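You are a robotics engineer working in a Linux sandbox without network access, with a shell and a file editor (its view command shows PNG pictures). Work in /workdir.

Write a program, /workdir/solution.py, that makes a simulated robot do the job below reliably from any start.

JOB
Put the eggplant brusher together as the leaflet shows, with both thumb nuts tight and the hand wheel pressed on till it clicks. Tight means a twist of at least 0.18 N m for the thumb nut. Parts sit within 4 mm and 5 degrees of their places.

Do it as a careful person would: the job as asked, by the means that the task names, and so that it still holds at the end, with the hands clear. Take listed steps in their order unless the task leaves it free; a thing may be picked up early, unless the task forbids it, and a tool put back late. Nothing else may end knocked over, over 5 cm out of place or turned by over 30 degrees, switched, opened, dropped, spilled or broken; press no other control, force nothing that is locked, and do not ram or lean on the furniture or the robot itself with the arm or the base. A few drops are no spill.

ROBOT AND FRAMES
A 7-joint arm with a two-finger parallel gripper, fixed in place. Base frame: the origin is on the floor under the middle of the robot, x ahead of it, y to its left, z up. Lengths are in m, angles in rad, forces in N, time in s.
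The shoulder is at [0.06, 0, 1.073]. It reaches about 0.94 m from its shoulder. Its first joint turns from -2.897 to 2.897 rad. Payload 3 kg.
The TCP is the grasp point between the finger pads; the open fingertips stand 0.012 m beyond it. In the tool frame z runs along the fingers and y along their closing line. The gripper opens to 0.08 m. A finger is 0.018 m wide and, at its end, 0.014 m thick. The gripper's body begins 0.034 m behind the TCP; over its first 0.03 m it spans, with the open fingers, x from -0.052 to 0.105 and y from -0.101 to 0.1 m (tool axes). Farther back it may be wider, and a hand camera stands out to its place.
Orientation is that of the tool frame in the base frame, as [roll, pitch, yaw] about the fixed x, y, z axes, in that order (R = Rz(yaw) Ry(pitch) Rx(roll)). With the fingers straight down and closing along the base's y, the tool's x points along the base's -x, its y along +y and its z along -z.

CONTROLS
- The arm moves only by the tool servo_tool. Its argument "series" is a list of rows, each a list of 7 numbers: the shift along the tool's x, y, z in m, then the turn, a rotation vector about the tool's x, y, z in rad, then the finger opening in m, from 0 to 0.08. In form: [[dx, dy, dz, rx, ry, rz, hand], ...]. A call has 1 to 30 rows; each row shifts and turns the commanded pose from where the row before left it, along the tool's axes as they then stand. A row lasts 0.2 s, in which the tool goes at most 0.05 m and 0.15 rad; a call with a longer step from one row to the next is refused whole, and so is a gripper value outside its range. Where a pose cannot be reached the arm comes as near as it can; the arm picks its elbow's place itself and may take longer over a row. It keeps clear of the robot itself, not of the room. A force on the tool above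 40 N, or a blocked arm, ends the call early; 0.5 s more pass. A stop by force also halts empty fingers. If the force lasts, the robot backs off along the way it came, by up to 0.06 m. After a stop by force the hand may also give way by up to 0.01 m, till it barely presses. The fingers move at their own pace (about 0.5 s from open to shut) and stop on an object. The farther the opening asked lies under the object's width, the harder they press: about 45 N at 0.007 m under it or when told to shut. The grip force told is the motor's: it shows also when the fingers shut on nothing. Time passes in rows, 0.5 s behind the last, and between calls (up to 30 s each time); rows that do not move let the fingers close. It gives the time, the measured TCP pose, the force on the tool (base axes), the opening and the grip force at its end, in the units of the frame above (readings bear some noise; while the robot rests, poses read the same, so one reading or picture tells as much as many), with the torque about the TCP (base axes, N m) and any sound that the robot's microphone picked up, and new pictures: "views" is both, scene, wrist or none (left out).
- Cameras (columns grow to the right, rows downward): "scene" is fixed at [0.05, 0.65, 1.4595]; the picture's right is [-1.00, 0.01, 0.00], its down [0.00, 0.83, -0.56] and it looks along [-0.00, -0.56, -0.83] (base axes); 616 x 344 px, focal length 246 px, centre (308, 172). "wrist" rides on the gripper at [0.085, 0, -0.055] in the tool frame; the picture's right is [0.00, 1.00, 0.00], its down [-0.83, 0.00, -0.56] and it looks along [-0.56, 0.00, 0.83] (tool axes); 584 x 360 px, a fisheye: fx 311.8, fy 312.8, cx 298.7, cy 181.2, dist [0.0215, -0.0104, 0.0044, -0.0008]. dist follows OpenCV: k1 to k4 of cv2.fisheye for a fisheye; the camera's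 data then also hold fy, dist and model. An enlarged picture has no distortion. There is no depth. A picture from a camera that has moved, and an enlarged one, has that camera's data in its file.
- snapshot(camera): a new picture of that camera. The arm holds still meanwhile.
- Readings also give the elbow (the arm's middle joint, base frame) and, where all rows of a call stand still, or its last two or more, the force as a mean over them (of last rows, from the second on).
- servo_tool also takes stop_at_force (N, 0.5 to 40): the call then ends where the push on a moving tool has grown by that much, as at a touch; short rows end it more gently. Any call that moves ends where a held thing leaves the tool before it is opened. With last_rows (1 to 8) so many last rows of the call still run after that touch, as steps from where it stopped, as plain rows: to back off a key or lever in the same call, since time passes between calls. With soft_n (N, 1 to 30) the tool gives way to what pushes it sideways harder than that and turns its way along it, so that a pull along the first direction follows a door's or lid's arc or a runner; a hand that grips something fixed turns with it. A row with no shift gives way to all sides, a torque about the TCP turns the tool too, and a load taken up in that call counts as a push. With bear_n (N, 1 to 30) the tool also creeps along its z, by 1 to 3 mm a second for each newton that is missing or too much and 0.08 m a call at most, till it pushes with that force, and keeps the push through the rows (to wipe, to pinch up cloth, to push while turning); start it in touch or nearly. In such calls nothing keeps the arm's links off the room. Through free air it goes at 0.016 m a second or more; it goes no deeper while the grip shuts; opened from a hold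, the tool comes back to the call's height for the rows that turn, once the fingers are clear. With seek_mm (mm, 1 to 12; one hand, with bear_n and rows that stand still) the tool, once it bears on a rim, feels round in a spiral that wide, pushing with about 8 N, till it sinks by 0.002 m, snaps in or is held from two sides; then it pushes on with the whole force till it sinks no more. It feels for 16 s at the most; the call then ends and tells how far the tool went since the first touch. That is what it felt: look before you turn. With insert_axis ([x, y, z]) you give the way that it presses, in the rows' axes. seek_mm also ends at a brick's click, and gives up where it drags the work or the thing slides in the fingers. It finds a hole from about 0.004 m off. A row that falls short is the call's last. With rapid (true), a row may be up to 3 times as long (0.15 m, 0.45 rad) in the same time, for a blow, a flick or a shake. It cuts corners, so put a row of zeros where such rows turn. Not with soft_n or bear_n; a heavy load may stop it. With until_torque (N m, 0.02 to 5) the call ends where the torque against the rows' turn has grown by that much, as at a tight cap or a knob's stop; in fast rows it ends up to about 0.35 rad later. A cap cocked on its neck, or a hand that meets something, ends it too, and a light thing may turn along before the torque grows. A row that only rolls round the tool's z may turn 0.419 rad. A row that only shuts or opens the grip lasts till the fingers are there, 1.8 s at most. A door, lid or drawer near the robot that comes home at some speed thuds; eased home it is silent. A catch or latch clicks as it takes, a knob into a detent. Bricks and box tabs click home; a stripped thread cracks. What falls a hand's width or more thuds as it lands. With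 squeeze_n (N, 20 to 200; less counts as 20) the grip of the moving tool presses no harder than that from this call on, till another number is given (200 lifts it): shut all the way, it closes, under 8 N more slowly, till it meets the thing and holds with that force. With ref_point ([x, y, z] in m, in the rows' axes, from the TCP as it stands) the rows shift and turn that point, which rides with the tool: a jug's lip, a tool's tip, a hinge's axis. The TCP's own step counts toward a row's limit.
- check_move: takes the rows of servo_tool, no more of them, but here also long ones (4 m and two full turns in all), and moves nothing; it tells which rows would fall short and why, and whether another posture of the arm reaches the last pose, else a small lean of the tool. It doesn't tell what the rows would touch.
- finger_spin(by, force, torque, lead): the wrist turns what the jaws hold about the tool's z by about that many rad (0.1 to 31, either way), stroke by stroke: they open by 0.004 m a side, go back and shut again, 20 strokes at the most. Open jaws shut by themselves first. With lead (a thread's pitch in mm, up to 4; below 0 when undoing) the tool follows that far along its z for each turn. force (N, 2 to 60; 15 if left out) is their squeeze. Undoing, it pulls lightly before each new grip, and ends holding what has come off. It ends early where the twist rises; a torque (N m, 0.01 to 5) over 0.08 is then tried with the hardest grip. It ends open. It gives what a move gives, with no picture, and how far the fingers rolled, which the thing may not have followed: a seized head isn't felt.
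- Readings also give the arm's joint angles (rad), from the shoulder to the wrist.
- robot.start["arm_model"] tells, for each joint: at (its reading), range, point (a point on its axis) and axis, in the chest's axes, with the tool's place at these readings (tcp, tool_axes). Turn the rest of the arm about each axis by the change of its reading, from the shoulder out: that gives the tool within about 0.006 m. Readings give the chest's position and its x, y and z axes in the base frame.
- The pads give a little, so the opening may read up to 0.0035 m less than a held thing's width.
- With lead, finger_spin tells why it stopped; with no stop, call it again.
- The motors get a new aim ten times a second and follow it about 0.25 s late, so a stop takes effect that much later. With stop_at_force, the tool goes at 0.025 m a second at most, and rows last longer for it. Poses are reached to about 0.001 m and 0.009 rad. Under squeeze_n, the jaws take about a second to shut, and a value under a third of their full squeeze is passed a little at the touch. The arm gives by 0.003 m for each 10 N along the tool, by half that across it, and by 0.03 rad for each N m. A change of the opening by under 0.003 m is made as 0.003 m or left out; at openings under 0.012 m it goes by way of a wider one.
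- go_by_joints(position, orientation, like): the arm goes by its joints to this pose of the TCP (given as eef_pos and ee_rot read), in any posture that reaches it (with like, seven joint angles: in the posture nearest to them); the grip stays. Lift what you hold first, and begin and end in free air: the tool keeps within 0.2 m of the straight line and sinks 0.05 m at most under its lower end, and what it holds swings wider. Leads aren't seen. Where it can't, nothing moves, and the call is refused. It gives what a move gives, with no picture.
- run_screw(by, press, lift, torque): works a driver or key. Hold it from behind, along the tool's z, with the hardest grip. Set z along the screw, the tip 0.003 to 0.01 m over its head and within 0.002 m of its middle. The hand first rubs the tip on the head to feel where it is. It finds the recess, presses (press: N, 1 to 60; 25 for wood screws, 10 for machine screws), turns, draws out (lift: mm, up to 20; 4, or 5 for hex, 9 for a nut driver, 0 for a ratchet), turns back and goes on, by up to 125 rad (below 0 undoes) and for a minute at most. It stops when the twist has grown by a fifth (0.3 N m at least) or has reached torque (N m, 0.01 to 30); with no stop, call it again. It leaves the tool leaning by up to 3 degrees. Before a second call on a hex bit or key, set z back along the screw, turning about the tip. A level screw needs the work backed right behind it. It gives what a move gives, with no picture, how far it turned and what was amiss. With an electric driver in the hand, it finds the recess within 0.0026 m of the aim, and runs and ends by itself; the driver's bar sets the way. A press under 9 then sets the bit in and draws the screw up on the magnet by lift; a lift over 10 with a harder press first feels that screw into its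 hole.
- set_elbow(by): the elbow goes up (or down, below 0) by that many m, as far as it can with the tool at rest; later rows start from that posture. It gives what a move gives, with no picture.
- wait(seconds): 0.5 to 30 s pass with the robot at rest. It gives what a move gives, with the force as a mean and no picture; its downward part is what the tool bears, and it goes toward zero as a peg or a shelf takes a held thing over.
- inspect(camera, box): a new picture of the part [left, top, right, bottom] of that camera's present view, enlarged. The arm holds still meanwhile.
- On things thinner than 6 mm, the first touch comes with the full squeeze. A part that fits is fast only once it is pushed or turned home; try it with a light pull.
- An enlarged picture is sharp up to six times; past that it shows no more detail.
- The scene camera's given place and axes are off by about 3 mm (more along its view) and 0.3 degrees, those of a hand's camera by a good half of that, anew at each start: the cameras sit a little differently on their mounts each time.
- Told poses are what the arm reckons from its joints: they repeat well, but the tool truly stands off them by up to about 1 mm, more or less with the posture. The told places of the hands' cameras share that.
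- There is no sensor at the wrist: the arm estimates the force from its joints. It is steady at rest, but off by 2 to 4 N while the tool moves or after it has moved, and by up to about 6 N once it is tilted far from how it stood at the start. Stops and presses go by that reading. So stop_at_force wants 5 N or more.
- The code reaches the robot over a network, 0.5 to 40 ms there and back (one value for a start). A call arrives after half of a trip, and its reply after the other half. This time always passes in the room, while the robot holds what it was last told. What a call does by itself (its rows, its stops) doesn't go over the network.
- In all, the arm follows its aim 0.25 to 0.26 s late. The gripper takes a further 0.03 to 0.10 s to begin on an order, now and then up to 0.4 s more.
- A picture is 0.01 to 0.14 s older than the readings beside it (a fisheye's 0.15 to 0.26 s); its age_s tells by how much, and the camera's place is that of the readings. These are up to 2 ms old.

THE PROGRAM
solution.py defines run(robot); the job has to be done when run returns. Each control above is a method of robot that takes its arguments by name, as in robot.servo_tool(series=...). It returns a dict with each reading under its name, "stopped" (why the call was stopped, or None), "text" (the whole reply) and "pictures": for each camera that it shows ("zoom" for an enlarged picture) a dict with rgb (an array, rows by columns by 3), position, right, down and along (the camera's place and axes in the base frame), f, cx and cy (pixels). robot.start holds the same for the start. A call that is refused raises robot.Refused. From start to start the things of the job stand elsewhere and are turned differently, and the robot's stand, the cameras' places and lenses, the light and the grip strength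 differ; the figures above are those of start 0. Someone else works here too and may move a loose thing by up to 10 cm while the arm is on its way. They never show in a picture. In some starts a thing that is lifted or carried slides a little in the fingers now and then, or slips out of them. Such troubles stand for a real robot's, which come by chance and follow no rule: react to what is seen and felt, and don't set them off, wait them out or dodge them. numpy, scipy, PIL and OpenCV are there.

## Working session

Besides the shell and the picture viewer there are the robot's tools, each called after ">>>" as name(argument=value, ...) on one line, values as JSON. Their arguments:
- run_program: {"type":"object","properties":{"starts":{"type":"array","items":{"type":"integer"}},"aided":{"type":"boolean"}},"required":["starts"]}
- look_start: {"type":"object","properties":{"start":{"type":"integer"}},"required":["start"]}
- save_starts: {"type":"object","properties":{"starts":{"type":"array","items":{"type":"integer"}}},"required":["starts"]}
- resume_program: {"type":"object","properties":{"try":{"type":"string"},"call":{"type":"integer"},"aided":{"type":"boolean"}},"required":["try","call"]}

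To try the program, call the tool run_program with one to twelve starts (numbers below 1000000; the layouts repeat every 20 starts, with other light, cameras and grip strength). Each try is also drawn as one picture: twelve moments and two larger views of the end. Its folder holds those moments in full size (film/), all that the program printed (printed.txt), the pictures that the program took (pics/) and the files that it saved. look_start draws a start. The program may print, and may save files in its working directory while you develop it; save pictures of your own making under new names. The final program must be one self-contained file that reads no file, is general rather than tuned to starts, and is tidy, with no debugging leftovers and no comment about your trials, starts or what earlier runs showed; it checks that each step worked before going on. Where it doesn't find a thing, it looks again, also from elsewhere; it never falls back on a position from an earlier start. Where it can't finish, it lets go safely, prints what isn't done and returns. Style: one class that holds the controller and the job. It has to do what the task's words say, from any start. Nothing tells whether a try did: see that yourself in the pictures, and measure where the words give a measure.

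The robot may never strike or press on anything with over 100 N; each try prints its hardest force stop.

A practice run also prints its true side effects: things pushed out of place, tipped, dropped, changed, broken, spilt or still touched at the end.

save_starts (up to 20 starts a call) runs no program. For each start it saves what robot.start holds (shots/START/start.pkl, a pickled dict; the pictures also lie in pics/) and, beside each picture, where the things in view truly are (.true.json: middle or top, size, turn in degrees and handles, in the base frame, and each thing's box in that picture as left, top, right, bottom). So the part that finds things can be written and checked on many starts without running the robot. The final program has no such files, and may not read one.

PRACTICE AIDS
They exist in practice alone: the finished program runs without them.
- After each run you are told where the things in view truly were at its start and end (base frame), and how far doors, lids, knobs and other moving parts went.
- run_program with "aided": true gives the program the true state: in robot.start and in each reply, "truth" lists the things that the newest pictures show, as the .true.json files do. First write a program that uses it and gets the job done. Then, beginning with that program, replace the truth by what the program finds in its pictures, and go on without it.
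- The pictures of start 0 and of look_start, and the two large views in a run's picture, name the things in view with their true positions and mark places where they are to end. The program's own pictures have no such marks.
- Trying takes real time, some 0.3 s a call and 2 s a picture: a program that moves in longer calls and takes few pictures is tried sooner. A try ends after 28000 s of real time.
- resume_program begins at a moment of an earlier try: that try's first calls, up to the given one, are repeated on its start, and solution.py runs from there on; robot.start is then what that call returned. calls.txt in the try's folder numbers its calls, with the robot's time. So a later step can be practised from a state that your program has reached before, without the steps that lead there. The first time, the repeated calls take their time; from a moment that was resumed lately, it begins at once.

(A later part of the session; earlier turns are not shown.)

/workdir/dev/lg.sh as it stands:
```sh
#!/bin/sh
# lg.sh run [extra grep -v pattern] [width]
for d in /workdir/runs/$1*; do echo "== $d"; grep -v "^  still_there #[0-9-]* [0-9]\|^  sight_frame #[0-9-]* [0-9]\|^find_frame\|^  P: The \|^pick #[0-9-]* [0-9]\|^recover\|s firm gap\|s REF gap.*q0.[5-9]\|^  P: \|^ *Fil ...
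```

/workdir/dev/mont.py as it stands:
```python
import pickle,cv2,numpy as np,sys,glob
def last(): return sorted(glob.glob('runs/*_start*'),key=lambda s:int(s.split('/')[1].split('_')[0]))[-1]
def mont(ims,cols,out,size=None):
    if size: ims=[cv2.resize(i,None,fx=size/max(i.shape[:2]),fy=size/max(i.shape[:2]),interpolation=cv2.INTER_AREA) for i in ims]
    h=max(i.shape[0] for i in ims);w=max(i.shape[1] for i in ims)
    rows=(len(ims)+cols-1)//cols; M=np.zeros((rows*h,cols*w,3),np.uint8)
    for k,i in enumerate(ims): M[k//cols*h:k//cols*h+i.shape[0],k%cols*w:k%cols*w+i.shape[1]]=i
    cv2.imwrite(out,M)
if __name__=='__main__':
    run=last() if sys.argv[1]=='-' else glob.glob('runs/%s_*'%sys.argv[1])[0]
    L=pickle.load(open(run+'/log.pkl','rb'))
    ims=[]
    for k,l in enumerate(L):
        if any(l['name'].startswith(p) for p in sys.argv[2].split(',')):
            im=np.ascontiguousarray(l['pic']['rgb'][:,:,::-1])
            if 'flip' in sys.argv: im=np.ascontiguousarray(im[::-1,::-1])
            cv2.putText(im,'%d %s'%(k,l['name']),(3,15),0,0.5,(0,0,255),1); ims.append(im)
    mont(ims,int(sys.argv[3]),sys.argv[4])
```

>>> run_program(starts=[283,301,304,305,294,291,292,295,290,297,298,299], aided=true)

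```text
start 283: the program ran to its end; ended at 1094 s after 506 calls; force stops 0; side effects: none; picture: runs/039_start283/film.png
truly, at the start (base frame, m): brusher frame middle [0.619, 0.47, 0.791], turned -138.0 degrees; dirt pan middle [0.733, 0.365, 0.751], turned -132.0 degrees; drive brush middle [0.402, 0.678, 0.769], turned -33.0 degrees; short brush middle [0.45, 0.628, 0.769], turned -33.0 degrees; bearing keeper middle [0.392, 0.426, 0.758], turned -20.0 degrees; bearing keeper middle [0.331, 0.531, 0.75], turned 30.0 degrees; splash guard middle [0.533, 0.338, 0.79], turned -49.0 degrees; thumb nut middle [0.562, 0.568, 0.748], turned -136.0 degrees; thumb nut middle [0.51, 0.249, 0.756], turned -177.0 degrees; hand wheel middle [0.578, 0.234, 0.775], turned -139.0 degrees; fittings board middle [0.495, 0.334, 0.752], turned -49.0 degrees
truly, at the end (base frame, m): brusher frame middle [0.688, 0.399, 0.791], turned -82.0 degrees; dirt pan middle [0.687, 0.4, 0.761], turned 98.0 degrees; drive brush middle [0.662, 0.381, 0.801], turned -172.0 degrees; short brush middle [0.717, 0.403, 0.801], turned -172.0 degrees; bearing keeper middle [0.677, 0.485, 0.817], turned 97.0 degrees; bearing keeper middle [0.7, 0.313, 0.817], turned 95.0 degrees; splash guard middle [0.748, 0.406, 0.812], turned 98.0 degrees; thumb nut middle [0.7, 0.313, 0.835], turned -33.0 degrees; thumb nut middle [0.677, 0.485, 0.835], turned -54.0 degrees; hand wheel middle [0.676, 0.28, 0.801], turned -172.0 degrees; fittings board middle [0.495, 0.334, 0.752], turned -49.0 degrees; brusher leaflet middle [0.735, 0.685, 0.873], turned -49.0 degrees
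truly, parts that move: light switch rocker turns from -7 (shut) to 7 (open) degrees: 7 at the start, 7 to 7 on the way, 7 at the end; second light switch rocker turns from -7 (shut) to 7 (open) degrees: 7 at the start, 7 to 7 on the way, 7 at the end; brown mailer right inner wall turns from 90 (shut) to 0 (open) degrees: -0 at the start, -0 to -0 on the way, -0 at the end; brown mailer right wall top turns from 90 (shut) to 0 (open) degrees: -0 at the start, -0 to -0 on the way, -0 at the end; brown mailer right back ear turns from 90 (shut) to 0 (open) degrees: 0 at the start, 0 to 0 on the way, 0 at the end

start 301: the program ran to its end; ended at 1234 s after 580 calls; force stops 0; side effects: none; picture: runs/039_start301/film.png
truly, at the start (base frame, m): brusher frame middle [0.695, 0.426, 0.791], turned -53.0 degrees; dirt pan middle [0.835, 0.281, 0.751], turned 63.0 degrees; drive brush middle [0.504, 0.562, 0.769], turned -62.0 degrees; short brush middle [0.522, 0.495, 0.769], turned -62.0 degrees; bearing keeper middle [0.527, 0.335, 0.758], turned 144.0 degrees; bearing keeper middle [0.432, 0.401, 0.75], turned -135.0 degrees; splash guard middle [0.678, 0.234, 0.79], turned -42.0 degrees; thumb nut middle [0.529, 0.191, 0.748], turned 116.0 degrees; thumb nut middle [0.618, 0.225, 0.756], turned 143.0 degrees; hand wheel middle [0.736, 0.137, 0.775], turned -132.0 degrees; brown mailer right front ear middle [0.171, 0.624, 0.741], turned to -0.0 degrees (shut 90.0, open 0.0); seed packet middle [0.326, 0.544, 0.749], turned -41.0 degrees; brown mailer right inner wall middle [0.282, 0.623, 0.741], turned to -0.0 degrees (shut 90.0, open 0.0); brown mailer right wall top middle [0.259, 0.646, 0.741], turned to -0.0 degrees (shut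 90.0, open 0.0); brown mailer right outer wall middle [0.235, 0.67, 0.741], turned to -0.0 degrees (shut 90.0, open 0.0); brown mailer front wall middle [0.102, 0.691, 0.741], turned to 0.0 degrees (shut 90.0, open 0.0)
truly, at the end (base frame, m): brusher frame middle [0.621, 0.386, 0.791], turned -3.0 degrees; dirt pan middle [0.621, 0.386, 0.761], turned -2.0 degrees; drive brush middle [0.634, 0.357, 0.801], turned -93.0 degrees; short brush middle [0.623, 0.415, 0.801], turned -93.0 degrees; bearing keeper middle [0.534, 0.391, 0.817], turned 177.0 degrees; bearing keeper middle [0.708, 0.382, 0.817], turned 177.0 degrees; splash guard middle [0.747, 0.231, 0.742], turned -32.0 degrees; thumb nut middle [0.708, 0.381, 0.835], turned 97.0 degrees; thumb nut middle [0.535, 0.391, 0.835], turned -14.0 degrees; hand wheel middle [0.736, 0.351, 0.801], turned -93.0 degrees; fittings board middle [0.629, 0.199, 0.752], turned -32.0 degrees; brusher leaflet middle [0.856, 0.583, 0.873], turned -50.0 degrees
truly, parts that move: brown mailer right front ear turns from 90 (shut) to 0 (open) degrees: -0 at the start, -0 to -0 on the way, -0 at the end; brown mailer right inner wall turns from 90 (shut) to 0 (open) degrees: -0 at the start, -0 to -0 on the way, -0 at the end; brown mailer right wall top turns from 90 (shut) to 0 (open) degrees: -0 at the start, -0 to -0 on the way, -0 at the end; brown mailer right outer wall turns from 90 (shut) to 0 (open) degrees: -0 at the start, -0 to -0 on the way, -0 at the end; brown mailer front wall turns from 90 (shut) to 0 (open) degrees: 0 at the start, 0 to 0 on the way, 0 at the end; brown mailer right back ear turns from 90 (shut) to 0 (open) degrees: 0 at the start, 0 to 0 on the way, 0 at the end

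start 304: the program ran to its end; ended at 1045 s after 449 calls; force stops 1, the hardest at 40 N; side effects: none; picture: runs/039_start304/film.png
truly, at the start (base frame, m): brusher frame middle [0.619, 0.496, 0.791], turned -54.0 degrees; dirt pan middle [0.742, 0.324, 0.751], turned -42.0 degrees; drive brush middle [0.444, 0.636, 0.769], turned -41.0 degrees; short brush middle [0.485, 0.58, 0.769], turned -41.0 degrees; bearing keeper middle [0.453, 0.354, 0.758], turned 122.0 degrees; bearing keeper middle [0.493, 0.275, 0.758], turned 18.0 degrees; splash guard middle [0.551, 0.286, 0.79], turned -46.0 degrees; thumb nut middle [0.335, 0.483, 0.748], turned -141.0 degrees; thumb nut middle [0.693, 0.242, 0.748], turned -36.0 degrees; hand wheel middle [0.601, 0.184, 0.775], turned -136.0 degrees; seed packet middle [0.255, 0.614, 0.749], turned -41.0 degrees; roller rest middle [0.459, 0.603, 0.747], turned -41.0 degrees; seed packet middle [0.347, 0.706, 0.749], turned -48.0 degrees; brown mailer right inner wall middle [0.211, 0.694, 0.741], turned to -0.0 degrees (shut 90.0, open 0.0); fittings board middle [0.513, 0.28, 0.752], turned -46.0 degrees; brown mailer right wall top middle [0.188, 0.717, 0.741], turned to -0.0 degrees (shut 90.0, open 0.0)
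truly, at the end (base frame, m): brusher frame middle [0.605, 0.476, 0.791], turned -49.0 degrees; dirt pan middle [0.606, 0.476, 0.761], turned 131.0 degrees; drive brush middle [0.593, 0.446, 0.801], turned -139.0 degrees; short brush middle [0.627, 0.496, 0.801], turned 41.0 degrees; bearing keeper middle [0.663, 0.41, 0.817], turned 132.0 degrees; bearing keeper middle [0.548, 0.542, 0.817], turned 131.0 degrees; splash guard middle [0.65, 0.515, 0.812], turned 131.0 degrees; thumb nut middle [0.662, 0.41, 0.835], turned 27.0 degrees; thumb nut middle [0.548, 0.541, 0.835], turned 110.0 degrees; hand wheel middle [0.66, 0.369, 0.801], turned -139.0 degrees; brusher leaflet middle [0.719, 0.703, 0.873], turned -42.0 degrees; roller rest middle [0.459, 0.602, 0.747], turned -41.0 degrees; fittings board middle [0.513, 0.28, 0.752], turned -46.0 degrees; seed packet middle [0.347, 0.706, 0.749], turned -48.0 degrees
truly, parts that move: brown mailer right inner wall turns from 90 (shut) to 0 (open) degrees: -0 at the start, -0 to -0 on the way, -0 at the end; brown mailer right wall top turns from 90 (shut) to 0 (open) degrees: -0 at the start, -0 to -0 on the way, -0 at the end; light switch rocker turns from -7 (shut) to 7 (open) degrees: 7 at the start, 7 to 7 on the way, 7 at the end; second light switch rocker turns from -7 (shut) to 7 (open) degrees: 7 at the start, 7 to 7 on the way, 7 at the end; brown mailer right back ear turns from 90 (shut) to 0 (open) degrees: 0 at the start, 0 to 0 on the way, 0 at the end; brown mailer right front ear turns from 90 (shut) to 0 (open) degrees: -0 at the start, -0 to -0 on the way, -0 at the end

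start 305: the program ran to its end; ended at 952 s after 451 calls; force stops 0; side effects: none; picture: runs/039_start305/film.png
truly, at the start (base frame, m): brusher frame middle [0.639, 0.369, 0.791], turned -50.0 degrees; dirt pan middle [0.78, 0.231, 0.751], turned 148.0 degrees; drive brush middle [0.451, 0.511, 0.769], turned -38.0 degrees; short brush middle [0.495, 0.456, 0.769], turned -38.0 degrees; bearing keeper middle [0.385, 0.33, 0.75], turned -88.0 degrees; bearing keeper middle [0.533, 0.332, 0.749], turned -117.0 degrees; splash guard middle [0.605, 0.195, 0.79], turned -45.0 degrees; thumb nut middle [0.566, 0.085, 0.748], turned -140.0 degrees; thumb nut middle [0.703, 0.052, 0.748], turned 55.0 degrees; hand wheel middle [0.657, 0.094, 0.775], turned -135.0 degrees; fittings board middle [0.568, 0.189, 0.752], turned -45.0 degrees; roller rest middle [0.468, 0.478, 0.747], turned -38.0 degrees
truly, at the end (base frame, m): brusher frame middle [0.638, 0.369, 0.791], turned -49.0 degrees; dirt pan middle [0.638, 0.369, 0.761], turned 131.0 degrees; drive brush middle [0.625, 0.339, 0.801], turned -139.0 degrees; short brush middle [0.66, 0.388, 0.801], turned 41.0 degrees; bearing keeper middle [0.695, 0.302, 0.817], turned 131.0 degrees; bearing keeper middle [0.582, 0.434, 0.817], turned -49.0 degrees; splash guard middle [0.684, 0.408, 0.812], turned 131.0 degrees; thumb nut middle [0.582, 0.435, 0.835], turned 10.0 degrees; thumb nut middle [0.695, 0.303, 0.835], turned 146.0 degrees; hand wheel middle [0.691, 0.262, 0.801], turned -139.0 degrees; brusher leaflet middle [0.763, 0.595, 0.873], turned -55.0 degrees; roller rest middle [0.469, 0.477, 0.747], turned -38.0 degrees; fittings board middle [0.569, 0.189, 0.752], turned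 -44.0 degrees; seed packet middle [0.383, 0.6, 0.749], turned -48.0 degrees
truly, parts that move: light switch rocker turns from -7 (shut) to 7 (open) degrees: 7 at the start, 7 to 7 on the way, 7 at the end; brown mailer right inner wall turns from 90 (shut) to 0 (open) degrees: -0 at the start, -0 to -0 on the way, -0 at the end; brown mailer right wall top turns from 90 (shut) to 0 (open) degrees: -0 at the start, -0 to -0 on the way, -0 at the end; brown mailer right outer wall turns from 90 (shut) to 0 (open) degrees: -0 at the start, -0 to -0 on the way, -0 at the end; brown mailer right front ear turns from 90 (shut) to 0 (open) degrees: -0 at the start, -0 to -0 on the way, -0 at the end

start 294: the program ran to its end; ended at 939 s after 424 calls; force stops 1, the hardest at 40 N; side effects: none; picture: runs/039_start294/film.png
truly, at the start (base frame, m): brusher frame middle [0.579, 0.355, 0.791], turned -132.0 degrees; dirt pan middle [0.698, 0.218, 0.751], turned -119.0 degrees; drive brush middle [0.382, 0.5, 0.769], turned -33.0 degrees; short brush middle [0.431, 0.45, 0.769], turned -33.0 degrees; bearing keeper middle [0.365, 0.273, 0.754], turned -129.0 degrees; bearing keeper middle [0.442, 0.286, 0.758], turned 44.0 degrees; splash guard middle [0.541, 0.196, 0.79], turned -46.0 degrees; thumb nut middle [0.42, 0.188, 0.748], turned 28.0 degrees; thumb nut middle [0.471, 0.206, 0.756], turned 131.0 degrees; hand wheel middle [0.591, 0.094, 0.775], turned -136.0 degrees; fittings board middle [0.503, 0.19, 0.752], turned -46.0 degrees; roller rest middle [0.402, 0.469, 0.747], turned -33.0 degrees
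truly, at the end (base frame, m): brusher frame middle [0.589, 0.393, 0.791], turned -130.0 degrees; dirt pan middle [0.589, 0.394, 0.761], turned 49.0 degrees; drive brush middle [0.557, 0.401, 0.801], turned 139.0 degrees; short brush middle [0.611, 0.374, 0.801], turned -40.0 degrees; bearing keeper middle [0.533, 0.328, 0.817], turned -130.0 degrees; bearing keeper middle [0.645, 0.459, 0.817], turned 50.0 degrees; splash guard middle [0.634, 0.355, 0.812], turned 50.0 degrees; thumb nut middle [0.533, 0.327, 0.835], turned 101.0 degrees; thumb nut middle [0.645, 0.46, 0.835], turned -158.0 degrees; hand wheel middle [0.491, 0.324, 0.801], turned 139.0 degrees; brusher leaflet middle [0.779, 0.531, 0.873], turned -60.0 degrees; fittings board middle [0.503, 0.19, 0.752], turned -46.0 degrees; roller rest middle [0.402, 0.469, 0.747], turned -33.0 degrees
truly, parts that move: brown mailer right inner wall turns from 90 (shut) to 0 (open) degrees: -0 at the start, -0 to -0 on the way, -0 at the end; brown mailer right wall top turns from 90 (shut) to 0 (open) degrees: -0 at the start, -0 to -0 on the way, -0 at the end; brown mailer right outer wall turns from 90 (shut) to 0 (open) degrees: -0 at the start, -0 to -0 on the way, -0 at the end

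start 291: the program ran to its end; ended at 1030 s after 457 calls; force stops 0; side effects: none; picture: runs/039_start291/film.png
truly, at the start (base frame, m): brusher frame middle [0.637, 0.353, 0.791], turned -55.0 degrees; dirt pan middle [0.804, 0.259, 0.751], turned -145.0 degrees; drive brush middle [0.468, 0.564, 0.769], turned -41.0 degrees; short brush middle [0.509, 0.507, 0.769], turned -41.0 degrees; bearing keeper middle [0.384, 0.424, 0.75], turned 54.0 degrees; bearing keeper middle [0.498, 0.311, 0.758], turned 55.0 degrees; splash guard middle [0.605, 0.195, 0.79], turned -45.0 degrees; thumb nut middle [0.568, 0.109, 0.749], turned -108.0 degrees; hand wheel middle [0.657, 0.094, 0.775], turned -135.0 degrees; fittings board middle [0.568, 0.189, 0.752], turned -45.0 degrees
truly, at the end (base frame, m): brusher frame middle [0.639, 0.378, 0.791], turned -55.0 degrees; dirt pan middle [0.64, 0.377, 0.761], turned 125.0 degrees; drive brush middle [0.624, 0.35, 0.801], turned -146.0 degrees; short brush middle [0.664, 0.394, 0.801], turned 35.0 degrees; bearing keeper middle [0.689, 0.307, 0.817], turned -55.0 degrees; bearing keeper middle [0.591, 0.449, 0.817], turned 125.0 degrees; splash guard middle [0.689, 0.413, 0.812], turned 125.0 degrees; thumb nut middle [0.59, 0.45, 0.835], turned 72.0 degrees; thumb nut middle [0.689, 0.307, 0.835], turned 35.0 degrees; hand wheel middle [0.681, 0.266, 0.801], turned -146.0 degrees; brusher leaflet middle [0.803, 0.58, 0.873], turned -52.0 degrees; roller rest middle [0.483, 0.53, 0.747], turned -41.0 degrees; fittings board middle [0.568, 0.189, 0.752], turned -45.0 degrees
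truly, parts that move: light switch rocker turns from -7 (shut) to 7 (open) degrees: 7 at the start, 7 to 7 on the way, 7 at the end; brown mailer right lid wing turns from 90 (shut) to 0 (open) degrees: 0 at the start, 0 to 0 on the way, 0 at the end; brown mailer right inner wall turns from 90 (shut) to 0 (open) degrees: -0 at the start, -0 to -0 on the way, -0 at the end; brown mailer right wall top turns from 90 (shut) to 0 (open) degrees: -0 at the start, -0 to -0 on the way, -0 at the end; brown mailer right back ear turns from 90 (shut) to 0 (open) degrees: 0 at the start, 0 to 0 on the way, 0 at the end

start 292: the program ran to its end; ended at 1169 s after 447 calls; force stops 0; side effects: none; picture: runs/039_start292/film.png
truly, at the start (base frame, m): brusher frame middle [0.709, 0.395, 0.791], turned -43.0 degrees; dirt pan middle [0.835, 0.253, 0.751], turned 45.0 degrees; drive brush middle [0.481, 0.563, 0.769], turned -57.0 degrees; short brush middle [0.505, 0.498, 0.769], turned -57.0 degrees; bearing keeper middle [0.529, 0.25, 0.758], turned 22.0 degrees; bearing keeper middle [0.416, 0.371, 0.75], turned -85.0 degrees; splash guard middle [0.639, 0.212, 0.79], turned -42.0 degrees; thumb nut middle [0.498, 0.345, 0.752], turned -133.0 degrees; thumb nut middle [0.693, 0.235, 0.748], turned -116.0 degrees; hand wheel middle [0.696, 0.114, 0.775], turned -132.0 degrees; fittings board middle [0.602, 0.204, 0.752], turned -42.0 degrees; roller rest middle [0.486, 0.527, 0.747], turned -57.0 degrees; seed packet middle [0.326, 0.544, 0.749], turned -41.0 degrees
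truly, at the end (base frame, m): brusher frame middle [0.708, 0.394, 0.791], turned -43.0 degrees; dirt pan middle [0.709, 0.394, 0.761], turned -43.0 degrees; drive brush middle [0.699, 0.363, 0.801], turned -133.0 degrees; short brush middle [0.729, 0.415, 0.801], turned -133.0 degrees; bearing keeper middle [0.645, 0.453, 0.817], turned 137.0 degrees; bearing keeper middle [0.772, 0.335, 0.817], turned 137.0 degrees; splash guard middle [0.749, 0.438, 0.812], turned -43.0 degrees; thumb nut middle [0.772, 0.335, 0.835], turned 81.0 degrees; thumb nut middle [0.644, 0.453, 0.835], turned 38.0 degrees; hand wheel middle [0.773, 0.294, 0.801], turned -133.0 degrees; brusher leaflet middle [0.816, 0.626, 0.873], turned -36.0 degrees; roller rest middle [0.486, 0.527, 0.747], turned -57.0 degrees; fittings board middle [0.602, 0.204, 0.752], turned -42.0 degrees
truly, parts that move: brown mailer right inner wall turns from 90 (shut) to 0 (open) degrees: -0 at the start, -0 to -0 on the way, -0 at the end; brown mailer right wall top turns from 90 (shut) to 0 (open) degrees: -0 at the start, -0 to -0 on the way, -0 at the end; brown mailer right back ear turns from 90 (shut) to 0 (open) degrees: 0 at the start, 0 to 0 on the way, 0 at the end; brown mailer right outer wall turns from 90 (shut) to 0 (open) degrees: -0 at the start, -0 to -0 on the way, -0 at the end; brown mailer right front ear turns from 90 (shut) to 0 (open) degrees: -0 at the start, -0 to -0 on the way, -0 at the end

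start 295: the program ran to its end; ended at 1997 s after 1149 calls; force stops 0; side effects: none; picture: runs/039_start295/film.png
truly, at the start (base frame, m): brusher frame middle [0.525, 0.411, 0.791], turned -49.0 degrees; dirt pan middle [0.69, 0.288, 0.751], turned -52.0 degrees; drive brush middle [0.338, 0.556, 0.769], turned -38.0 degrees; short brush middle [0.382, 0.502, 0.769], turned -38.0 degrees; bearing keeper middle [0.404, 0.351, 0.754], turned 29.0 degrees; bearing keeper middle [0.261, 0.414, 0.75], turned -138.0 degrees; splash guard middle [0.499, 0.231, 0.79], turned -45.0 degrees; thumb nut middle [0.606, 0.122, 0.749], turned -95.0 degrees; thumb nut middle [0.435, 0.244, 0.756], turned 169.0 degrees; hand wheel middle [0.551, 0.129, 0.775], turned -135.0 degrees; fittings board middle [0.462, 0.224, 0.752], turned -45.0 degrees; roller rest middle [0.355, 0.524, 0.747], turned -38.0 degrees
truly, at the end (base frame, m): brusher frame middle [0.525, 0.411, 0.791], turned -49.0 degrees; dirt pan middle [0.526, 0.411, 0.761], turned 131.0 degrees; drive brush middle [0.513, 0.379, 0.801], turned -139.0 degrees; short brush middle [0.547, 0.43, 0.801], turned 41.0 degrees; bearing keeper middle [0.419, 0.375, 0.75], turned -154.0 degrees; bearing keeper middle [0.582, 0.345, 0.817], turned 131.0 degrees; splash guard middle [0.499, 0.231, 0.79], turned -45.0 degrees; thumb nut middle [0.606, 0.122, 0.749], turned -95.0 degrees; thumb nut middle [0.435, 0.244, 0.756], turned 169.0 degrees; hand wheel middle [0.551, 0.129, 0.775], turned -135.0 degrees; fittings board middle [0.462, 0.224, 0.752], turned -45.0 degrees; roller rest middle [0.355, 0.523, 0.747], turned -38.0 degrees; seed packet middle [0.185, 0.544, 0.749], turned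 -41.0 degrees; seed packet middle [0.276, 0.636, 0.749], turned -48.0 degrees; brusher leaflet middle [0.757, 0.572, 0.873], turned -45.0 degrees; brown mailer right inner wall middle [0.141, 0.623, 0.741], turned to -0.0 degrees (shut 90.0, open 0.0)
truly, parts that move: brown mailer right inner wall turns from 90 (shut) to 0 (open) degrees: -0 at the start, -0 to -0 on the way, -0 at the end; brown mailer right wall top turns from 90 (shut) to 0 (open) degrees: -0 at the start, -0 to -0 on the way, -0 at the end; brown mailer right outer wall turns from 90 (shut) to 0 (open) degrees: -0 at the start, -0 to -0 on the way, -0 at the end

start 290: the program ran to its end; ended at 1061 s after 474 calls; force stops 0; side effects: none; picture: runs/039_start290/film.png
truly, at the start (base frame, m): brusher frame middle [0.625, -0.172, 0.791], turned -169.0 degrees; dirt pan middle [0.581, -0.362, 0.751], turned 175.0 degrees; drive brush middle [0.592, 0.044, 0.769], turned -94.0 degrees; short brush middle [0.572, -0.023, 0.769], turned -94.0 degrees; bearing keeper middle [0.39, -0.3, 0.754], turned -166.0 degrees; bearing keeper middle [0.429, -0.126, 0.754], turned 43.0 degrees; splash guard middle [0.47, -0.299, 0.79], turned -89.0 degrees; thumb nut middle [0.407, -0.04, 0.748], turned -31.0 degrees; thumb nut middle [0.744, -0.433, 0.748], turned 155.0 degrees; hand wheel middle [0.438, -0.408, 0.775], turned -179.0 degrees; roller rest middle [0.574, 0.012, 0.747], turned -94.0 degrees; seed packet middle [0.595, 0.154, 0.749], turned -93.0 degrees; seed packet middle [0.465, 0.154, 0.749], turned -86.0 degrees; brown mailer right inner wall middle [0.49, 0.241, 0.741], turned to -0.0 degrees (shut 90.0, open 0.0); brown mailer right wall top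 middle [0.49, 0.274, 0.741], turned to -0.0 degrees (shut 90.0, open 0.0); brown mailer right outer wall middle [0.49, 0.308, 0.741], turned to -0.0 degrees (shut 90.0, open 0.0)
truly, at the end (base frame, m): brusher frame middle [0.624, -0.171, 0.791], turned -169.0 degrees; dirt pan middle [0.625, -0.172, 0.761], turned -169.0 degrees; drive brush middle [0.605, -0.145, 0.801], turned 101.0 degrees; short brush middle [0.631, -0.2, 0.801], turned -79.0 degrees; bearing keeper middle [0.71, -0.154, 0.817], turned -169.0 degrees; bearing keeper middle [0.539, -0.188, 0.817], turned -169.0 degrees; splash guard middle [0.636, -0.23, 0.812], turned 11.0 degrees; thumb nut middle [0.539, -0.187, 0.835], turned -1.0 degrees; thumb nut middle [0.71, -0.154, 0.835], turned 35.0 degrees; hand wheel middle [0.505, -0.164, 0.801], turned -79.0 degrees; brusher leaflet middle [0.88, -0.162, 0.873], turned -100.0 degrees; fittings board middle [0.439, -0.278, 0.752], turned -89.0 degrees; roller rest middle [0.574, 0.012, 0.747], turned -94.0 degrees
truly, parts that move: brown mailer right inner wall turns from 90 (shut) to 0 (open) degrees: -0 at the start, -0 to -0 on the way, -0 at the end; brown mailer right wall top turns from 90 (shut) to 0 (open) degrees: -0 at the start, -0 to -0 on the way, -0 at the end; brown mailer right outer wall turns from 90 (shut) to 0 (open) degrees: -0 at the start, -0 to -0 on the way, -0 at the end; light switch rocker turns from -7 (shut) to 7 (open) degrees: 7 at the start, 7 to 7 on the way, 7 at the end; second light switch rocker turns from -7 (shut) to 7 (open) degrees: 7 at the start, 7 to 7 on the way, 7 at the end; brown mailer right back ear turns from 90 (shut) to 0 (open) degrees: 0 at the start, 0 to 0 on the way, 0 at the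 end; brown mailer right lid wing turns from 90 (shut) to 0 (open) degrees: 0 at the start, 0 to 0 on the way, 0 at the end

start 297: the program ran to its end; ended at 910 s after 414 calls; force stops 0; side effects: none; picture: runs/039_start297/film.png
truly, at the start (base frame, m): brusher frame middle [0.537, 0.549, 0.791], turned -43.0 degrees; dirt pan middle [0.707, 0.447, 0.751], turned -37.0 degrees; drive brush middle [0.349, 0.729, 0.769], turned -49.0 degrees; short brush middle [0.381, 0.667, 0.769], turned -49.0 degrees; bearing keeper middle [0.291, 0.544, 0.75], turned 23.0 degrees; bearing keeper middle [0.398, 0.473, 0.758], turned 44.0 degrees; splash guard middle [0.496, 0.382, 0.79], turned -46.0 degrees; thumb nut middle [0.333, 0.368, 0.748], turned -72.0 degrees; thumb nut middle [0.607, 0.389, 0.748], turned -116.0 degrees; hand wheel middle [0.547, 0.28, 0.775], turned -136.0 degrees
truly, at the end (base frame, m): brusher frame middle [0.536, 0.549, 0.791], turned -43.0 degrees; dirt pan middle [0.537, 0.55, 0.761], turned 137.0 degrees; drive brush middle [0.527, 0.518, 0.801], turned -133.0 degrees; short brush middle [0.556, 0.57, 0.801], turned 47.0 degrees; bearing keeper middle [0.6, 0.49, 0.817], turned -43.0 degrees; bearing keeper middle [0.473, 0.609, 0.817], turned 137.0 degrees; splash guard middle [0.577, 0.593, 0.812], turned 136.0 degrees; thumb nut middle [0.6, 0.489, 0.835], turned -121.0 degrees; thumb nut middle [0.473, 0.609, 0.835], turned 24.0 degrees; hand wheel middle [0.601, 0.448, 0.801], turned -133.0 degrees; brusher leaflet middle [0.682, 0.707, 0.873], turned -45.0 degrees; roller rest middle [0.359, 0.693, 0.747], turned -49.0 degrees; fittings board middle [0.459, 0.376, 0.752], turned -46.0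 degrees; seed packet middle [0.276, 0.777, 0.749], turned -48.0 degrees
truly, parts that move: brown mailer right inner wall turns from 90 (shut) to 0 (open) degrees: -0 at the start, -0 to -0 on the way, -0 at the end; brown mailer right wall top turns from 90 (shut) to 0 (open) degrees: -0 at the start, -0 to -0 on the way, -0 at the end; brown mailer right back ear turns from 90 (shut) to 0 (open) degrees: 0 at the start, 0 to 0 on the way, 0 at the end

start 298: the program ran to its end; ended at 1024 s after 461 calls; force stops 0; side effects: none; picture: runs/039_start298/film.png
truly, at the start (base frame, m): brusher frame middle [0.623, 0.267, 0.791], turned -46.0 degrees; dirt pan middle [0.781, 0.151, 0.751], turned 147.0 degrees; drive brush middle [0.424, 0.405, 0.769], turned -40.0 degrees; short brush middle [0.466, 0.349, 0.769], turned -40.0 degrees; bearing keeper middle [0.623, 0.109, 0.75], turned 57.0 degrees; bearing keeper middle [0.519, -0.01, 0.75], turned -136.0 degrees; splash guard middle [0.57, 0.089, 0.79], turned -45.0 degrees; thumb nut middle [0.404, 0.108, 0.748], turned 24.0 degrees; thumb nut middle [0.352, 0.242, 0.748], turned 60.0 degrees; hand wheel middle [0.622, -0.012, 0.775], turned -135.0 degrees; fittings board middle [0.532, 0.083, 0.752], turned -45.0 degrees; roller rest middle [0.439, 0.371, 0.747], turned -40.0 degrees; seed packet middle [0.255, 0.402, 0.749], turned -41.0 degrees
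truly, at the end (base frame, m): brusher frame middle [0.623, 0.267, 0.791], turned -46.0 degrees; dirt pan middle [0.624, 0.267, 0.761], turned -46.0 degrees; drive brush middle [0.612, 0.236, 0.801], turned -136.0 degrees; short brush middle [0.644, 0.288, 0.801], turned -136.0 degrees; bearing keeper middle [0.563, 0.329, 0.817], turned 135.0 degrees; bearing keeper middle [0.684, 0.206, 0.817], turned 134.0 degrees; splash guard middle [0.666, 0.309, 0.812], turned 134.0 degrees; thumb nut middle [0.684, 0.205, 0.835], turned -177.0 degrees; thumb nut middle [0.562, 0.329, 0.835], turned -141.0 degrees; hand wheel middle [0.683, 0.164, 0.801], turned -136.0 degrees; brusher leaflet middle [0.705, 0.491, 0.873], turned -46.0 degrees; roller rest middle [0.44, 0.371, 0.747], turned -40.0 degrees; fittings board middle [0.532, 0.082, 0.752], turned -45.0 degrees; light switch rocker middle [1.04, 0.423, 1.243], turned to 7.0 degrees (shut -7.0, open 7.0)
truly, parts that move: light switch rocker turns from -7 (shut) to 7 (open) degrees: 7 at the start, 7 to 7 on the way, 7 at the end; second light switch rocker turns from -7 (shut) to 7 (open) degrees: 7 at the start, 7 to 7 on the way, 7 at the end; brown mailer right inner wall turns from 90 (shut) to 0 (open) degrees: -0 at the start, -0 to -0 on the way, -0 at the end; brown mailer right wall top turns from 90 (shut) to 0 (open) degrees: -0 at the start, -0 to -0 on the way, -0 at the end; brown mailer right back ear turns from 90 (shut) to 0 (open) degrees: 0 at the start, 0 to 0 on the way, 0 at the end; brown mailer right outer wall turns from 90 (shut) to 0 (open) degrees: -0 at the start, -0 to -0 on the way, -0 at the end; brown mailer right front ear turns from 90 (shut) to 0 (open) degrees: -0 at the start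, -0 to -0 on the way, -0 at the end

start 299: the program ran to its end; ended at 887 s after 399 calls; force stops 0; side effects: none; picture: runs/039_start299/film.png
truly, at the start (base frame, m): brusher frame middle [0.666, -0.16, 0.791], turned -95.0 degrees; dirt pan middle [0.657, -0.331, 0.751], turned 0.0 degrees; drive brush middle [0.62, 0.124, 0.769], turned -82.0 degrees; short brush middle [0.614, 0.055, 0.769], turned -82.0 degrees; bearing keeper middle [0.457, -0.106, 0.758], turned 0.0 degrees; bearing keeper middle [0.53, -0.075, 0.754], turned 134.0 degrees; splash guard middle [0.516, -0.24, 0.79], turned -90.0 degrees; thumb nut middle [0.41, -0.091, 0.748], turned -105.0 degrees; thumb nut middle [0.549, -0.395, 0.748], turned -107.0 degrees; hand wheel middle [0.481, -0.348, 0.775], turned 180.0 degrees; fittings board middle [0.485, -0.218, 0.752], turned -90.0 degrees
truly, at the end (base frame, m): brusher frame middle [0.666, -0.16, 0.791], turned -95.0 degrees; dirt pan middle [0.667, -0.161, 0.761], turned 85.0 degrees; drive brush middle [0.635, -0.172, 0.801], turned 175.0 degrees; short brush middle [0.695, -0.163, 0.801], turned 175.0 degrees; bearing keeper middle [0.659, -0.248, 0.817], turned -95.0 degrees; bearing keeper middle [0.674, -0.074, 0.817], turned 85.0 degrees; splash guard middle [0.726, -0.167, 0.812], turned 85.0 degrees; thumb nut middle [0.674, -0.074, 0.835], turned -112.0 degrees; thumb nut middle [0.658, -0.247, 0.835], turned -11.0 degrees; hand wheel middle [0.626, -0.273, 0.801], turned 175.0 degrees; brusher leaflet middle [0.936, -0.153, 0.873], turned -78.0 degrees; fittings board middle [0.485, -0.218, 0.752], turned -90.0 degrees; roller rest middle [0.609, 0.087, 0.747], turned -82.0 degrees
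truly, parts that move: brown mailer right inner wall turns from 90 (shut) to 0 (open) degrees: -0 at the start, -0 to -0 on the way, -0 at the end; brown mailer right wall top turns from 90 (shut) to 0 (open) degrees: -0 at the start, -0 to -0 on the way, -0 at the end; brown mailer right outer wall turns from 90 (shut) to 0 (open) degrees: -0 at the start, -0 to -0 on the way, -0 at the end
```

```bash
cd /workdir && cat dev/l2.sh; cat runs/039_start301/printed.txt | tail -20; dev/l2.sh 039_start301 200 | tail -50
```

```text
#!/bin/sh
/workdir/dev/lg.sh "$1" '^locate.*err\|^confirm #[0-9-]* [0-9]\|^plan_seat\|^plan_aside.*none\|^insert #[0-9-]* [0-9]\|^slot_in #[0-9-]* [0-9]\|finger_spin\(:\| STOP the twist\)\|^tighten #[0-9-]* [0-9]\|try 0 at\|^calibrate #[0-9-]* [0-9]\|^survey #[0-9-]* [0-9]\|heard: snap\|^press_on #[0-9-]* [0-9]\|^set_down #[0-9-]* [0-9]\|^drag #[0-9-]* [0-9]\|^pick\|^shift_frame #[0-9-]* [0-9]\|it sank and bears' ${2:-140}
== /workdir/runs/039_start301
 #4 go_by_joints REFUSED it found no way there; nothing moved
 #5 servo_tool: out of reach, approached as far as the arm can: row 7 (row 7: the arm would meet the robot's body; short by 0.04 m and 0.087 rad)
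plan_aside #46-46 pan cost 35 lean 0/0 at [-70. -20. 19.] margin 12.0/8.0
 check_hold #90-92 SLID gap 2.6 [0.3 -0.1 -0.1 | -0.0 3.4 0.7] q0.73 d15
 check_hold #242-244 SLID gap 16.6 [-2.3 0.1 8.5 | -0.1 1.1 -0.0] q0.99 d54
 #330 servo_tool: the tool went since the first touch: [-0.0009, -0.0006, -0.0083]
 check_hold #364-366 SLID gap 52.8 [1.0 0.3 0.7 | 0.0 1.1 0.0] q0.79 d83
plan_pull #390-390 leeway 14.0 at [-87. 61. 70.] move [5.8 -28.2 0.0 | -0.0 0.0 13.2]
 #429 servo_tool STOP stopped in row 7: the held thing left the tool; the commanded pose is now the measured one
--- splash guard try 1 at #429
plan_pull #452-452 leeway -0.2 at [-87. 61. 70.] move [-17.1 9.4 -0.0 | -0.0 0.0 1.4]
--- splash guard try 2 at #452
plan_pull #459-459 leeway -23.9 at [-87. 61. 70.] move [-21.6 19.6 -0.0 | 0.0 -0.0 -2.5]
--- splash guard try 3 at #459
plan_pull #466-466 leeway 3.8 at [-87. 61. 70.] move [-7.6 -27.0 0.0 | -0.0 0.0 17.5]
plan_pull #493-493 leeway 2.5 at [-87. 61. 70.] move [-23.0 -17.0 -0.0 | -0.0 0.0 17.9]
 remeasure #513-513 DENIED guard f0.12 q0.19 seen 0.88
 remeasure #523-523 DENIED board f0.16 q0.13 seen 1.91
plan_drag #530-530 way [ 16. -12. 0.] lean 0 cost 460
plan_drag #548-548 way [20. -4. 0.] lean 0 cost 490
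--- splash guard try 4 at #566
--- splash guard try 5 at #573
calls 580 cpu 130
```

```bash
cd /workdir && cat runs/039_start295/printed.txt | tail -20; dev/l2.sh 039_start295 200 | head -60
```

```text
== /workdir/runs/039_start295
 check_hold #54-56 SLID gap 2.4 [-0.3 -0.2 5.0 | -0.6 0.3 0.3] q0.94 d9
plan_drag #150-150 way [-89. 65. 0.] lean 0 cost -11
plan_drag #196-196 way [-101. 73. 0.] lean 0 cost -26
plan_drag #212-212 way [-23. 26. 0.] lean 0 cost 128
plan_drag #228-228 way [-17. 30. 0.] lean 0 cost 128
plan_drag #244-244 way [-23. 26. 0.] lean 0 cost 129
plan_drag #260-260 way [-17. 30. 0.] lean 0 cost 126
plan_drag #276-276 way [-17. 30. 0.] lean 0 cost 127
plan_drag #292-292 way [-23. 26. 0.] lean 0 cost 128
plan_drag #308-308 way [-23. 26. 0.] lean 0 cost 128
plan_drag #324-324 way [-23. 26. 0.] lean 0 cost 128
plan_drag #340-340 way [-23. 26. 0.] lean 0 cost 128
--- left keeper try 1 at #349
plan_drag #356-356 way [-23. 26. 0.] lean 0 cost 130
plan_drag #372-372 way [-23. 26. 0.] lean 0 cost 129
plan_drag #388-388 way [-23. 26. 0.] lean 0 cost 130
plan_drag #404-404 way [-23. 26. 0.] lean 0 cost 129
plan_drag #420-420 way [-23. 26. 0.] lean 0 cost 130
plan_drag #436-436 way [-23. 26. 0.] lean 0 cost 130
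plan_drag #452-452 way [-23. 26. 0.] lean 0 cost 130
plan_drag #468-468 way [-23. 26. 0.] lean 0 cost 130
plan_drag #484-484 way [-23. 26. 0.] lean 0 cost 130
plan_drag #500-500 way [-23. 26. 0.] lean 0 cost 130
--- left keeper try 2 at #509
plan_drag #516-516 way [-23. 26. 0.] lean 0 cost 130
plan_drag #532-532 way [-23. 26. 0.] lean 0 cost 129
plan_drag #548-548 way [-23. 26. 0.] lean 0 cost 129
plan_drag #564-564 way [-23. 26. 0.] lean 0 cost 129
plan_drag #580-580 way [-17. 30. 0.] lean 0 cost 129
plan_drag #596-596 way [-23. 26. 0.] lean 0 cost 129
plan_drag #612-612 way [-23. 26. 0.] lean 0 cost 129
plan_drag #628-628 way [-23. 26. 0.] lean 0 cost 129
plan_drag #644-644 way [-23. 26. 0.] lean 0 cost 129
plan_drag #660-660 way [-23. 26. 0.] lean 0 cost 129
--- left keeper try 3 at #669
plan_drag #676-676 way [-23. 26. 0.] lean 0 cost 130
plan_drag #692-692 way [-23. 26. 0.] lean 0 cost 130
plan_drag #708-708 way [-23. 26. 0.] lean 0 cost 131
plan_drag #724-724 way [-23. 26. 0.] lean 0 cost 131
plan_drag #740-740 way [-23. 26. 0.] lean 0 cost 131
plan_drag #756-756 way [-23. 26. 0.] lean 0 cost 131
plan_drag #772-772 way [-23. 26. 0.] lean 0 cost 131
plan_drag #788-788 way [-23. 26. 0.] lean 0 cost 130
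plan_drag #804-804 way [-23. 26. 0.] lean 0 cost 131
plan_drag #820-820 way [-23. 26. 0.] lean 0 cost 131
--- left keeper try 4 at #829
plan_drag #836-836 way [-23. 26. 0.] lean 0 cost 130
plan_drag #852-852 way [-23. 26. 0.] lean 0 cost 130
plan_drag #868-868 way [-23. 26. 0.] lean 0 cost 130
plan_drag #884-884 way [-23. 26. 0.] lean 0 cost 129
plan_drag #900-900 way [-23. 26. 0.] lean 0 cost 129
plan_drag #916-916 way [-23. 26. 0.] lean 0 cost 129
plan_drag #932-932 way [-23. 26. 0.] lean 0 cost 129
plan_drag #948-948 way [-23. 26. 0.] lean 0 cost 129
plan_drag #964-964 way [-23. 26. 0.] lean 0 cost 128
plan_drag #980-980 way [-23. 26. 0.] lean 0 cost 128
--- left keeper try 5 at #989
plan_drag #996-996 way [-23. 26. 0.] lean 0 cost 128
plan_drag #1012-1012 way [-23. 26. 0.] lean 0 cost 128
```

```bash
cd /workdir && sed -n '/^plan_drag #150/,/^plan_drag #244/p' runs/039_start295/log.txt | cut -c1-200; ls runs/039_start295 | head -80 | tr '\n' ' '; cat dev/show.py dev/off.py
```

```text
plan_drag #150-150 1.2s way [-89.  65.   0.] lean 0 cost -11
locate #150-157 5.8s keeper tilt 4.6 z -1.6 err [ 0.1  0.5 -1.1] d35
plan_seat #157-157 0.4s keeper cost 6 lean 5/0 at [ 0.  0. 20.] margin 12.0/8.0
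  still_there #160-162 0.1s [-0.0 0.1 -0.1 | 0.1 -0.0 0.5]q0.88 f0.77 seen 1.00 d36
  check_hold #165-167 0.2s REF gap 17.3 [-0.3 0.7 -0.2 | 0.5 -1.7 0.2] q0.96 d37
pick #157-168 0.4s 
  sight_frame #171-171 0.1s [-0.1 0.2 -0.0 | -0.0 -0.0 -0.0]q0.88 f0.87 seen 0.74 d38
  check_hold #171-173 0.3s firm gap 17.3 [-0.0 -0.5 -0.0 | 0.1 -0.2 -0.0] q0.95 d39
  check_hold #175-177 0.3s firm gap 17.3 [-0.1 0.2 -0.1 | 0.1 -0.0 0.0] q0.97 d40
insert #178-179 0.0s short 1.5 force [-0.3, -0.5, 1.1]
  sight_frame #189-189 0.1s [0.4 -0.1 -0.0 | -0.0 -0.0 0.1]q0.86 f0.85 seen 1.13 d41
confirm #182-189 0.6s right keeper [-0.1 0.0 0.1 | -0.1 -1.0 0.1] q0.92 f0.71 seen 1.26 d43
  P: The right keeper is in place.
--- left keeper try 0 at #189
locate #189-196 1.7s keeper tilt 8.6 z 3.4 err [ 0.8  0.3 -0.2] d45
plan_seat #196-196 1.1s keeper none
plan_aside #196-196 2.4s keeper none
plan_drag #196-196 1.0s way [-101.   73.    0.] lean 0 cost -26
  still_there #199-201 0.1s [0.1 0.1 -0.0 | 0.0 0.0 0.1]q0.93 f0.78 seen 0.94 d46
drag #196-205 0.2s 
locate #205-212 1.7s keeper tilt 180.0 z 20.0 err [ 0.2 -0.3  0.5] d48
plan_seat #212-212 0.0s keeper none
plan_aside #212-212 1.7s keeper none
plan_drag #212-212 0.5s way [-23.  26.   0.] lean 0 cost 128
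  still_there #215-217 0.1s [-0.1 0.3 0.2 | -0.0 -0.0 0.1]q0.79 f0.76 seen 0.87 d49
drag #212-221 0.2s 
locate #221-228 1.9s keeper tilt 180.0 z 20.0 err [ 0.3 -0.1  0.6] d51
plan_seat #228-228 0.0s keeper none
plan_aside #228-228 1.1s keeper none
plan_drag #228-228 0.3s way [-17.  30.   0.] lean 0 cost 128
  still_there #231-233 0.1s [0.5 0.7 0.2 | -0.0 -0.1 -0.1]q0.77 f0.77 seen 0.86 d52
drag #228-237 0.2s 
locate #237-244 2.2s keeper tilt 180.0 z 20.0 err [ 0.3 -0.1  0.5] d54
plan_seat #244-244 0.0s keeper none
plan_aside #244-244 1.6s keeper none
plan_drag #244-244 0.5s way [-23.  26.   0.] lean 0 cost 129
calls.txt d001_survey.jpg d002_survey.jpg d003_survey.jpg d004_loc_pan.jpg d005_loc_pan.jpg d006_there.jpg d007_hold_pan.jpg d008_frame.jpg d009_hold_pan.jpg d010_hold_pan.jpg d011_frame.jpg d012_confirm_pan.jpg d013_confirm_pan.jpg d014_loc_drive_brush.jpg d015_loc_drive_brush.jpg d016_there.jpg d017_hold_drive_brush.jpg d018_frame.jpg d019_hold_drive_brush.jpg d020_hold_drive_brush.jpg d021_frame.jpg d022_confirm_drive_brush.jpg d023_confirm_drive_brush.jpg d024_loc_short_brush.jpg d025_loc_short_brush.jpg d026_there.jpg d027_hold_short_brush.jpg d028_frame.jpg d029_hold_short_brush.jpg d030_hold_short_brush.jpg d031_frame.jpg d032_confirm_short_brush.jpg d033_confirm_short_brush.jpg d034_loc_keeper.jpg d035_loc_keeper.jpg d036_there.jpg d037_hold_keeper.jpg d038_frame.jpg d039_hold_keeper.jpg d040_hold_keeper.jpg d041_frame.jpg d042_confirm_keeper.jpg d043_confirm_keeper.jpg d044_loc_keeper.jpg d045_loc_keeper.jpg d046_there.jpg d047_loc_keeper.jpg d048_loc_keeper.jpg d049_there.jpg d050_loc_keeper.jpg d051_loc_keeper.jpg d052_there.jpg d053_loc_keeper.jpg d054_loc_keeper.jpg d055_there.jpg d056_loc_keeper.jpg d057_loc_keeper.jpg d058_there.jpg d059_loc_keeper.jpg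 d060_loc_keeper.jpg d061_there.jpg d062_loc_keeper.jpg d063_loc_keeper.jpg d064_there.jpg d065_loc_keeper.jpg d066_loc_keeper.jpg d067_there.jpg d068_loc_keeper.jpg d069_loc_keeper.jpg d070_there.jpg d071_loc_keeper.jpg d072_loc_keeper.jpg d073_there.jpg d074_loc_keeper.jpg d075_loc_keeper.jpg d076_there.jpg d077_loc_keeper.jpg d078_loc_keeper.jpg d079_there.jpg import sys,glob,cv2; sys.path.insert(0,'/workdir/dev')
from mont import mont
# show.py run(e.g. 013_start19) first last cols size [tag]
d=glob.glob('/workdir/runs/%s*'%sys.argv[1])[0]; sel=sys.argv[2]
fs=sorted(glob.glob(d+'/d[0-9]*.jpg')); num=lambda f:int(f.split('/')[-1][1:4])
if sel[0].isdigit():
    want=[]
    for p in sel.split(','):
        a,*b=p.split('-'); want+=range(int(a),int((b or [a])[0])+1)
    fs=[f for f in fs if num(f) in want]
else: fs=[f for f in fs if sel in f]
mont([cv2.imread(f) for f in fs],int(sys.argv[3]),'/workdir/v/a.png',int(sys.argv[4])); print(len(fs))
import pickle,glob,sys,os,time; sys.path.insert(0,'/workdir/dev')
exec(''.join(open('/workdir/dev/%s.py'%n).read() for n in('a_geometry','b_parts','c_vision','d_job')))
from mont import mont
def raw(run): return pickle.load(open(glob.glob('/workdir/runs/%s*'%run)[0]+'/views.pkl','rb'))
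def view_of(d):
    t=d['told']; v=make_view(dict(rgb=d['rgb'],position=t[:3,3],right=t[:3,0],down=t[:3,1],along=t[:3,2],f=d['f'],cx=d['centre'][0]+.5,cy=d['centre'][1]+.5),d['gains'],inv(t)@d['T'],d['near']); v.d=d; return v
def views(run,lo=0,hi=1e9): return [view_of(d) for d in raw(run) if 'rgb' in d and lo<=d['n']<=hi]
def things(v,*but): return [Bag(name=n,kind=PARTS.get(n) or (LEAFLET if n=='leaflet' else ROLLER_REST),T=T,seat=None) for n,T in v.d['things'] if n not in but]
def fmt(T): return '[%s | %s]'%(' '.join('%.1f'%v for v in T[:3,3]*1000),' '.join('%.1f'%v for v in np.degrees(turn_vector(T[:3,:3]))))
def draw(view,items):
    im=np.ascontiguousarray(view.rgb[:,:,::-1]).copy()
    for kind,T,col in items:
        for u in project(view,apply(T,kind.points[visible_edges(view,kind,T,[])])): cv2.circle(im,(int(u[0]*16),int(u[1]*16)),12,col,-1,cv2.LINE_AA,4)
    return im
def hsv(v): return cv2.cvtColor(cv2.GaussianBlur(v.rgb.astype(np.float32),(0,0),1.0)*v.d['gains'],cv2.COLOR_RGB2HSV)
def load(run,n):
    d=pickle.load(open(glob.glob('/workdir/runs/%s*'%run)[0]+'/state_%d.pkl'%n,'rb')); st=pickle.load(open('/workdir/shots/0/start.pkl','rb'))
    a=Assembler(Bag(start=st)); d.pop('n')
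    for t,(T,seat,home,dropped) in zip(a.things,d.pop('things')):
        t.T,t.home,t.dropped=T,home,dropped; t.seat=next((x for x in SEATS if x.name==seat),None)
        if t.seat: a.frame.kind=joined(a.frame.kind,t.kind,home)
    a.leaflet.T=d.pop('leaflet'); a.fixtures=[Bag(name='roller rest',kind=ROLLER_REST,T=T) for T in d.pop('fixtures')]
    a.area=hull(np.vstack([apply(t.T,t.kind.corners) for t in a.things[:-2] if t.T is not None])); d.setdefault('station',a.frame.T); d.setdefault('centre',d['station'][:3,3]); vars(a).update(d)
    if apply(inv(a.board.T),a.centre)[1]<0: a.board.T=a.board.T@pose(R=angles(z=180))
    return a
def top(a,extra=(),size=400):
    im=np.full((size,size,3),255,np.uint8); C=inv(a.frame.T); s=size/0.7
    px=lambda p:np.int32((apply(C,p)[:,:2]*(1,-1)+(0,-.05))*s+size/2)
    cv2.polylines(im,[px(np.c_[a.outline,np.full(len(a.outline),a.bench)])],True,(255,0,0))
    for b,T,col in [(t.kind.blocks,t.T,(0,0,0)) for t in a.others()]+list(extra):
        for c in block_corners(gather([(b,T)])): cv2.polylines(im,[cv2.convexHull(px(c))],True,col)
    return im
```

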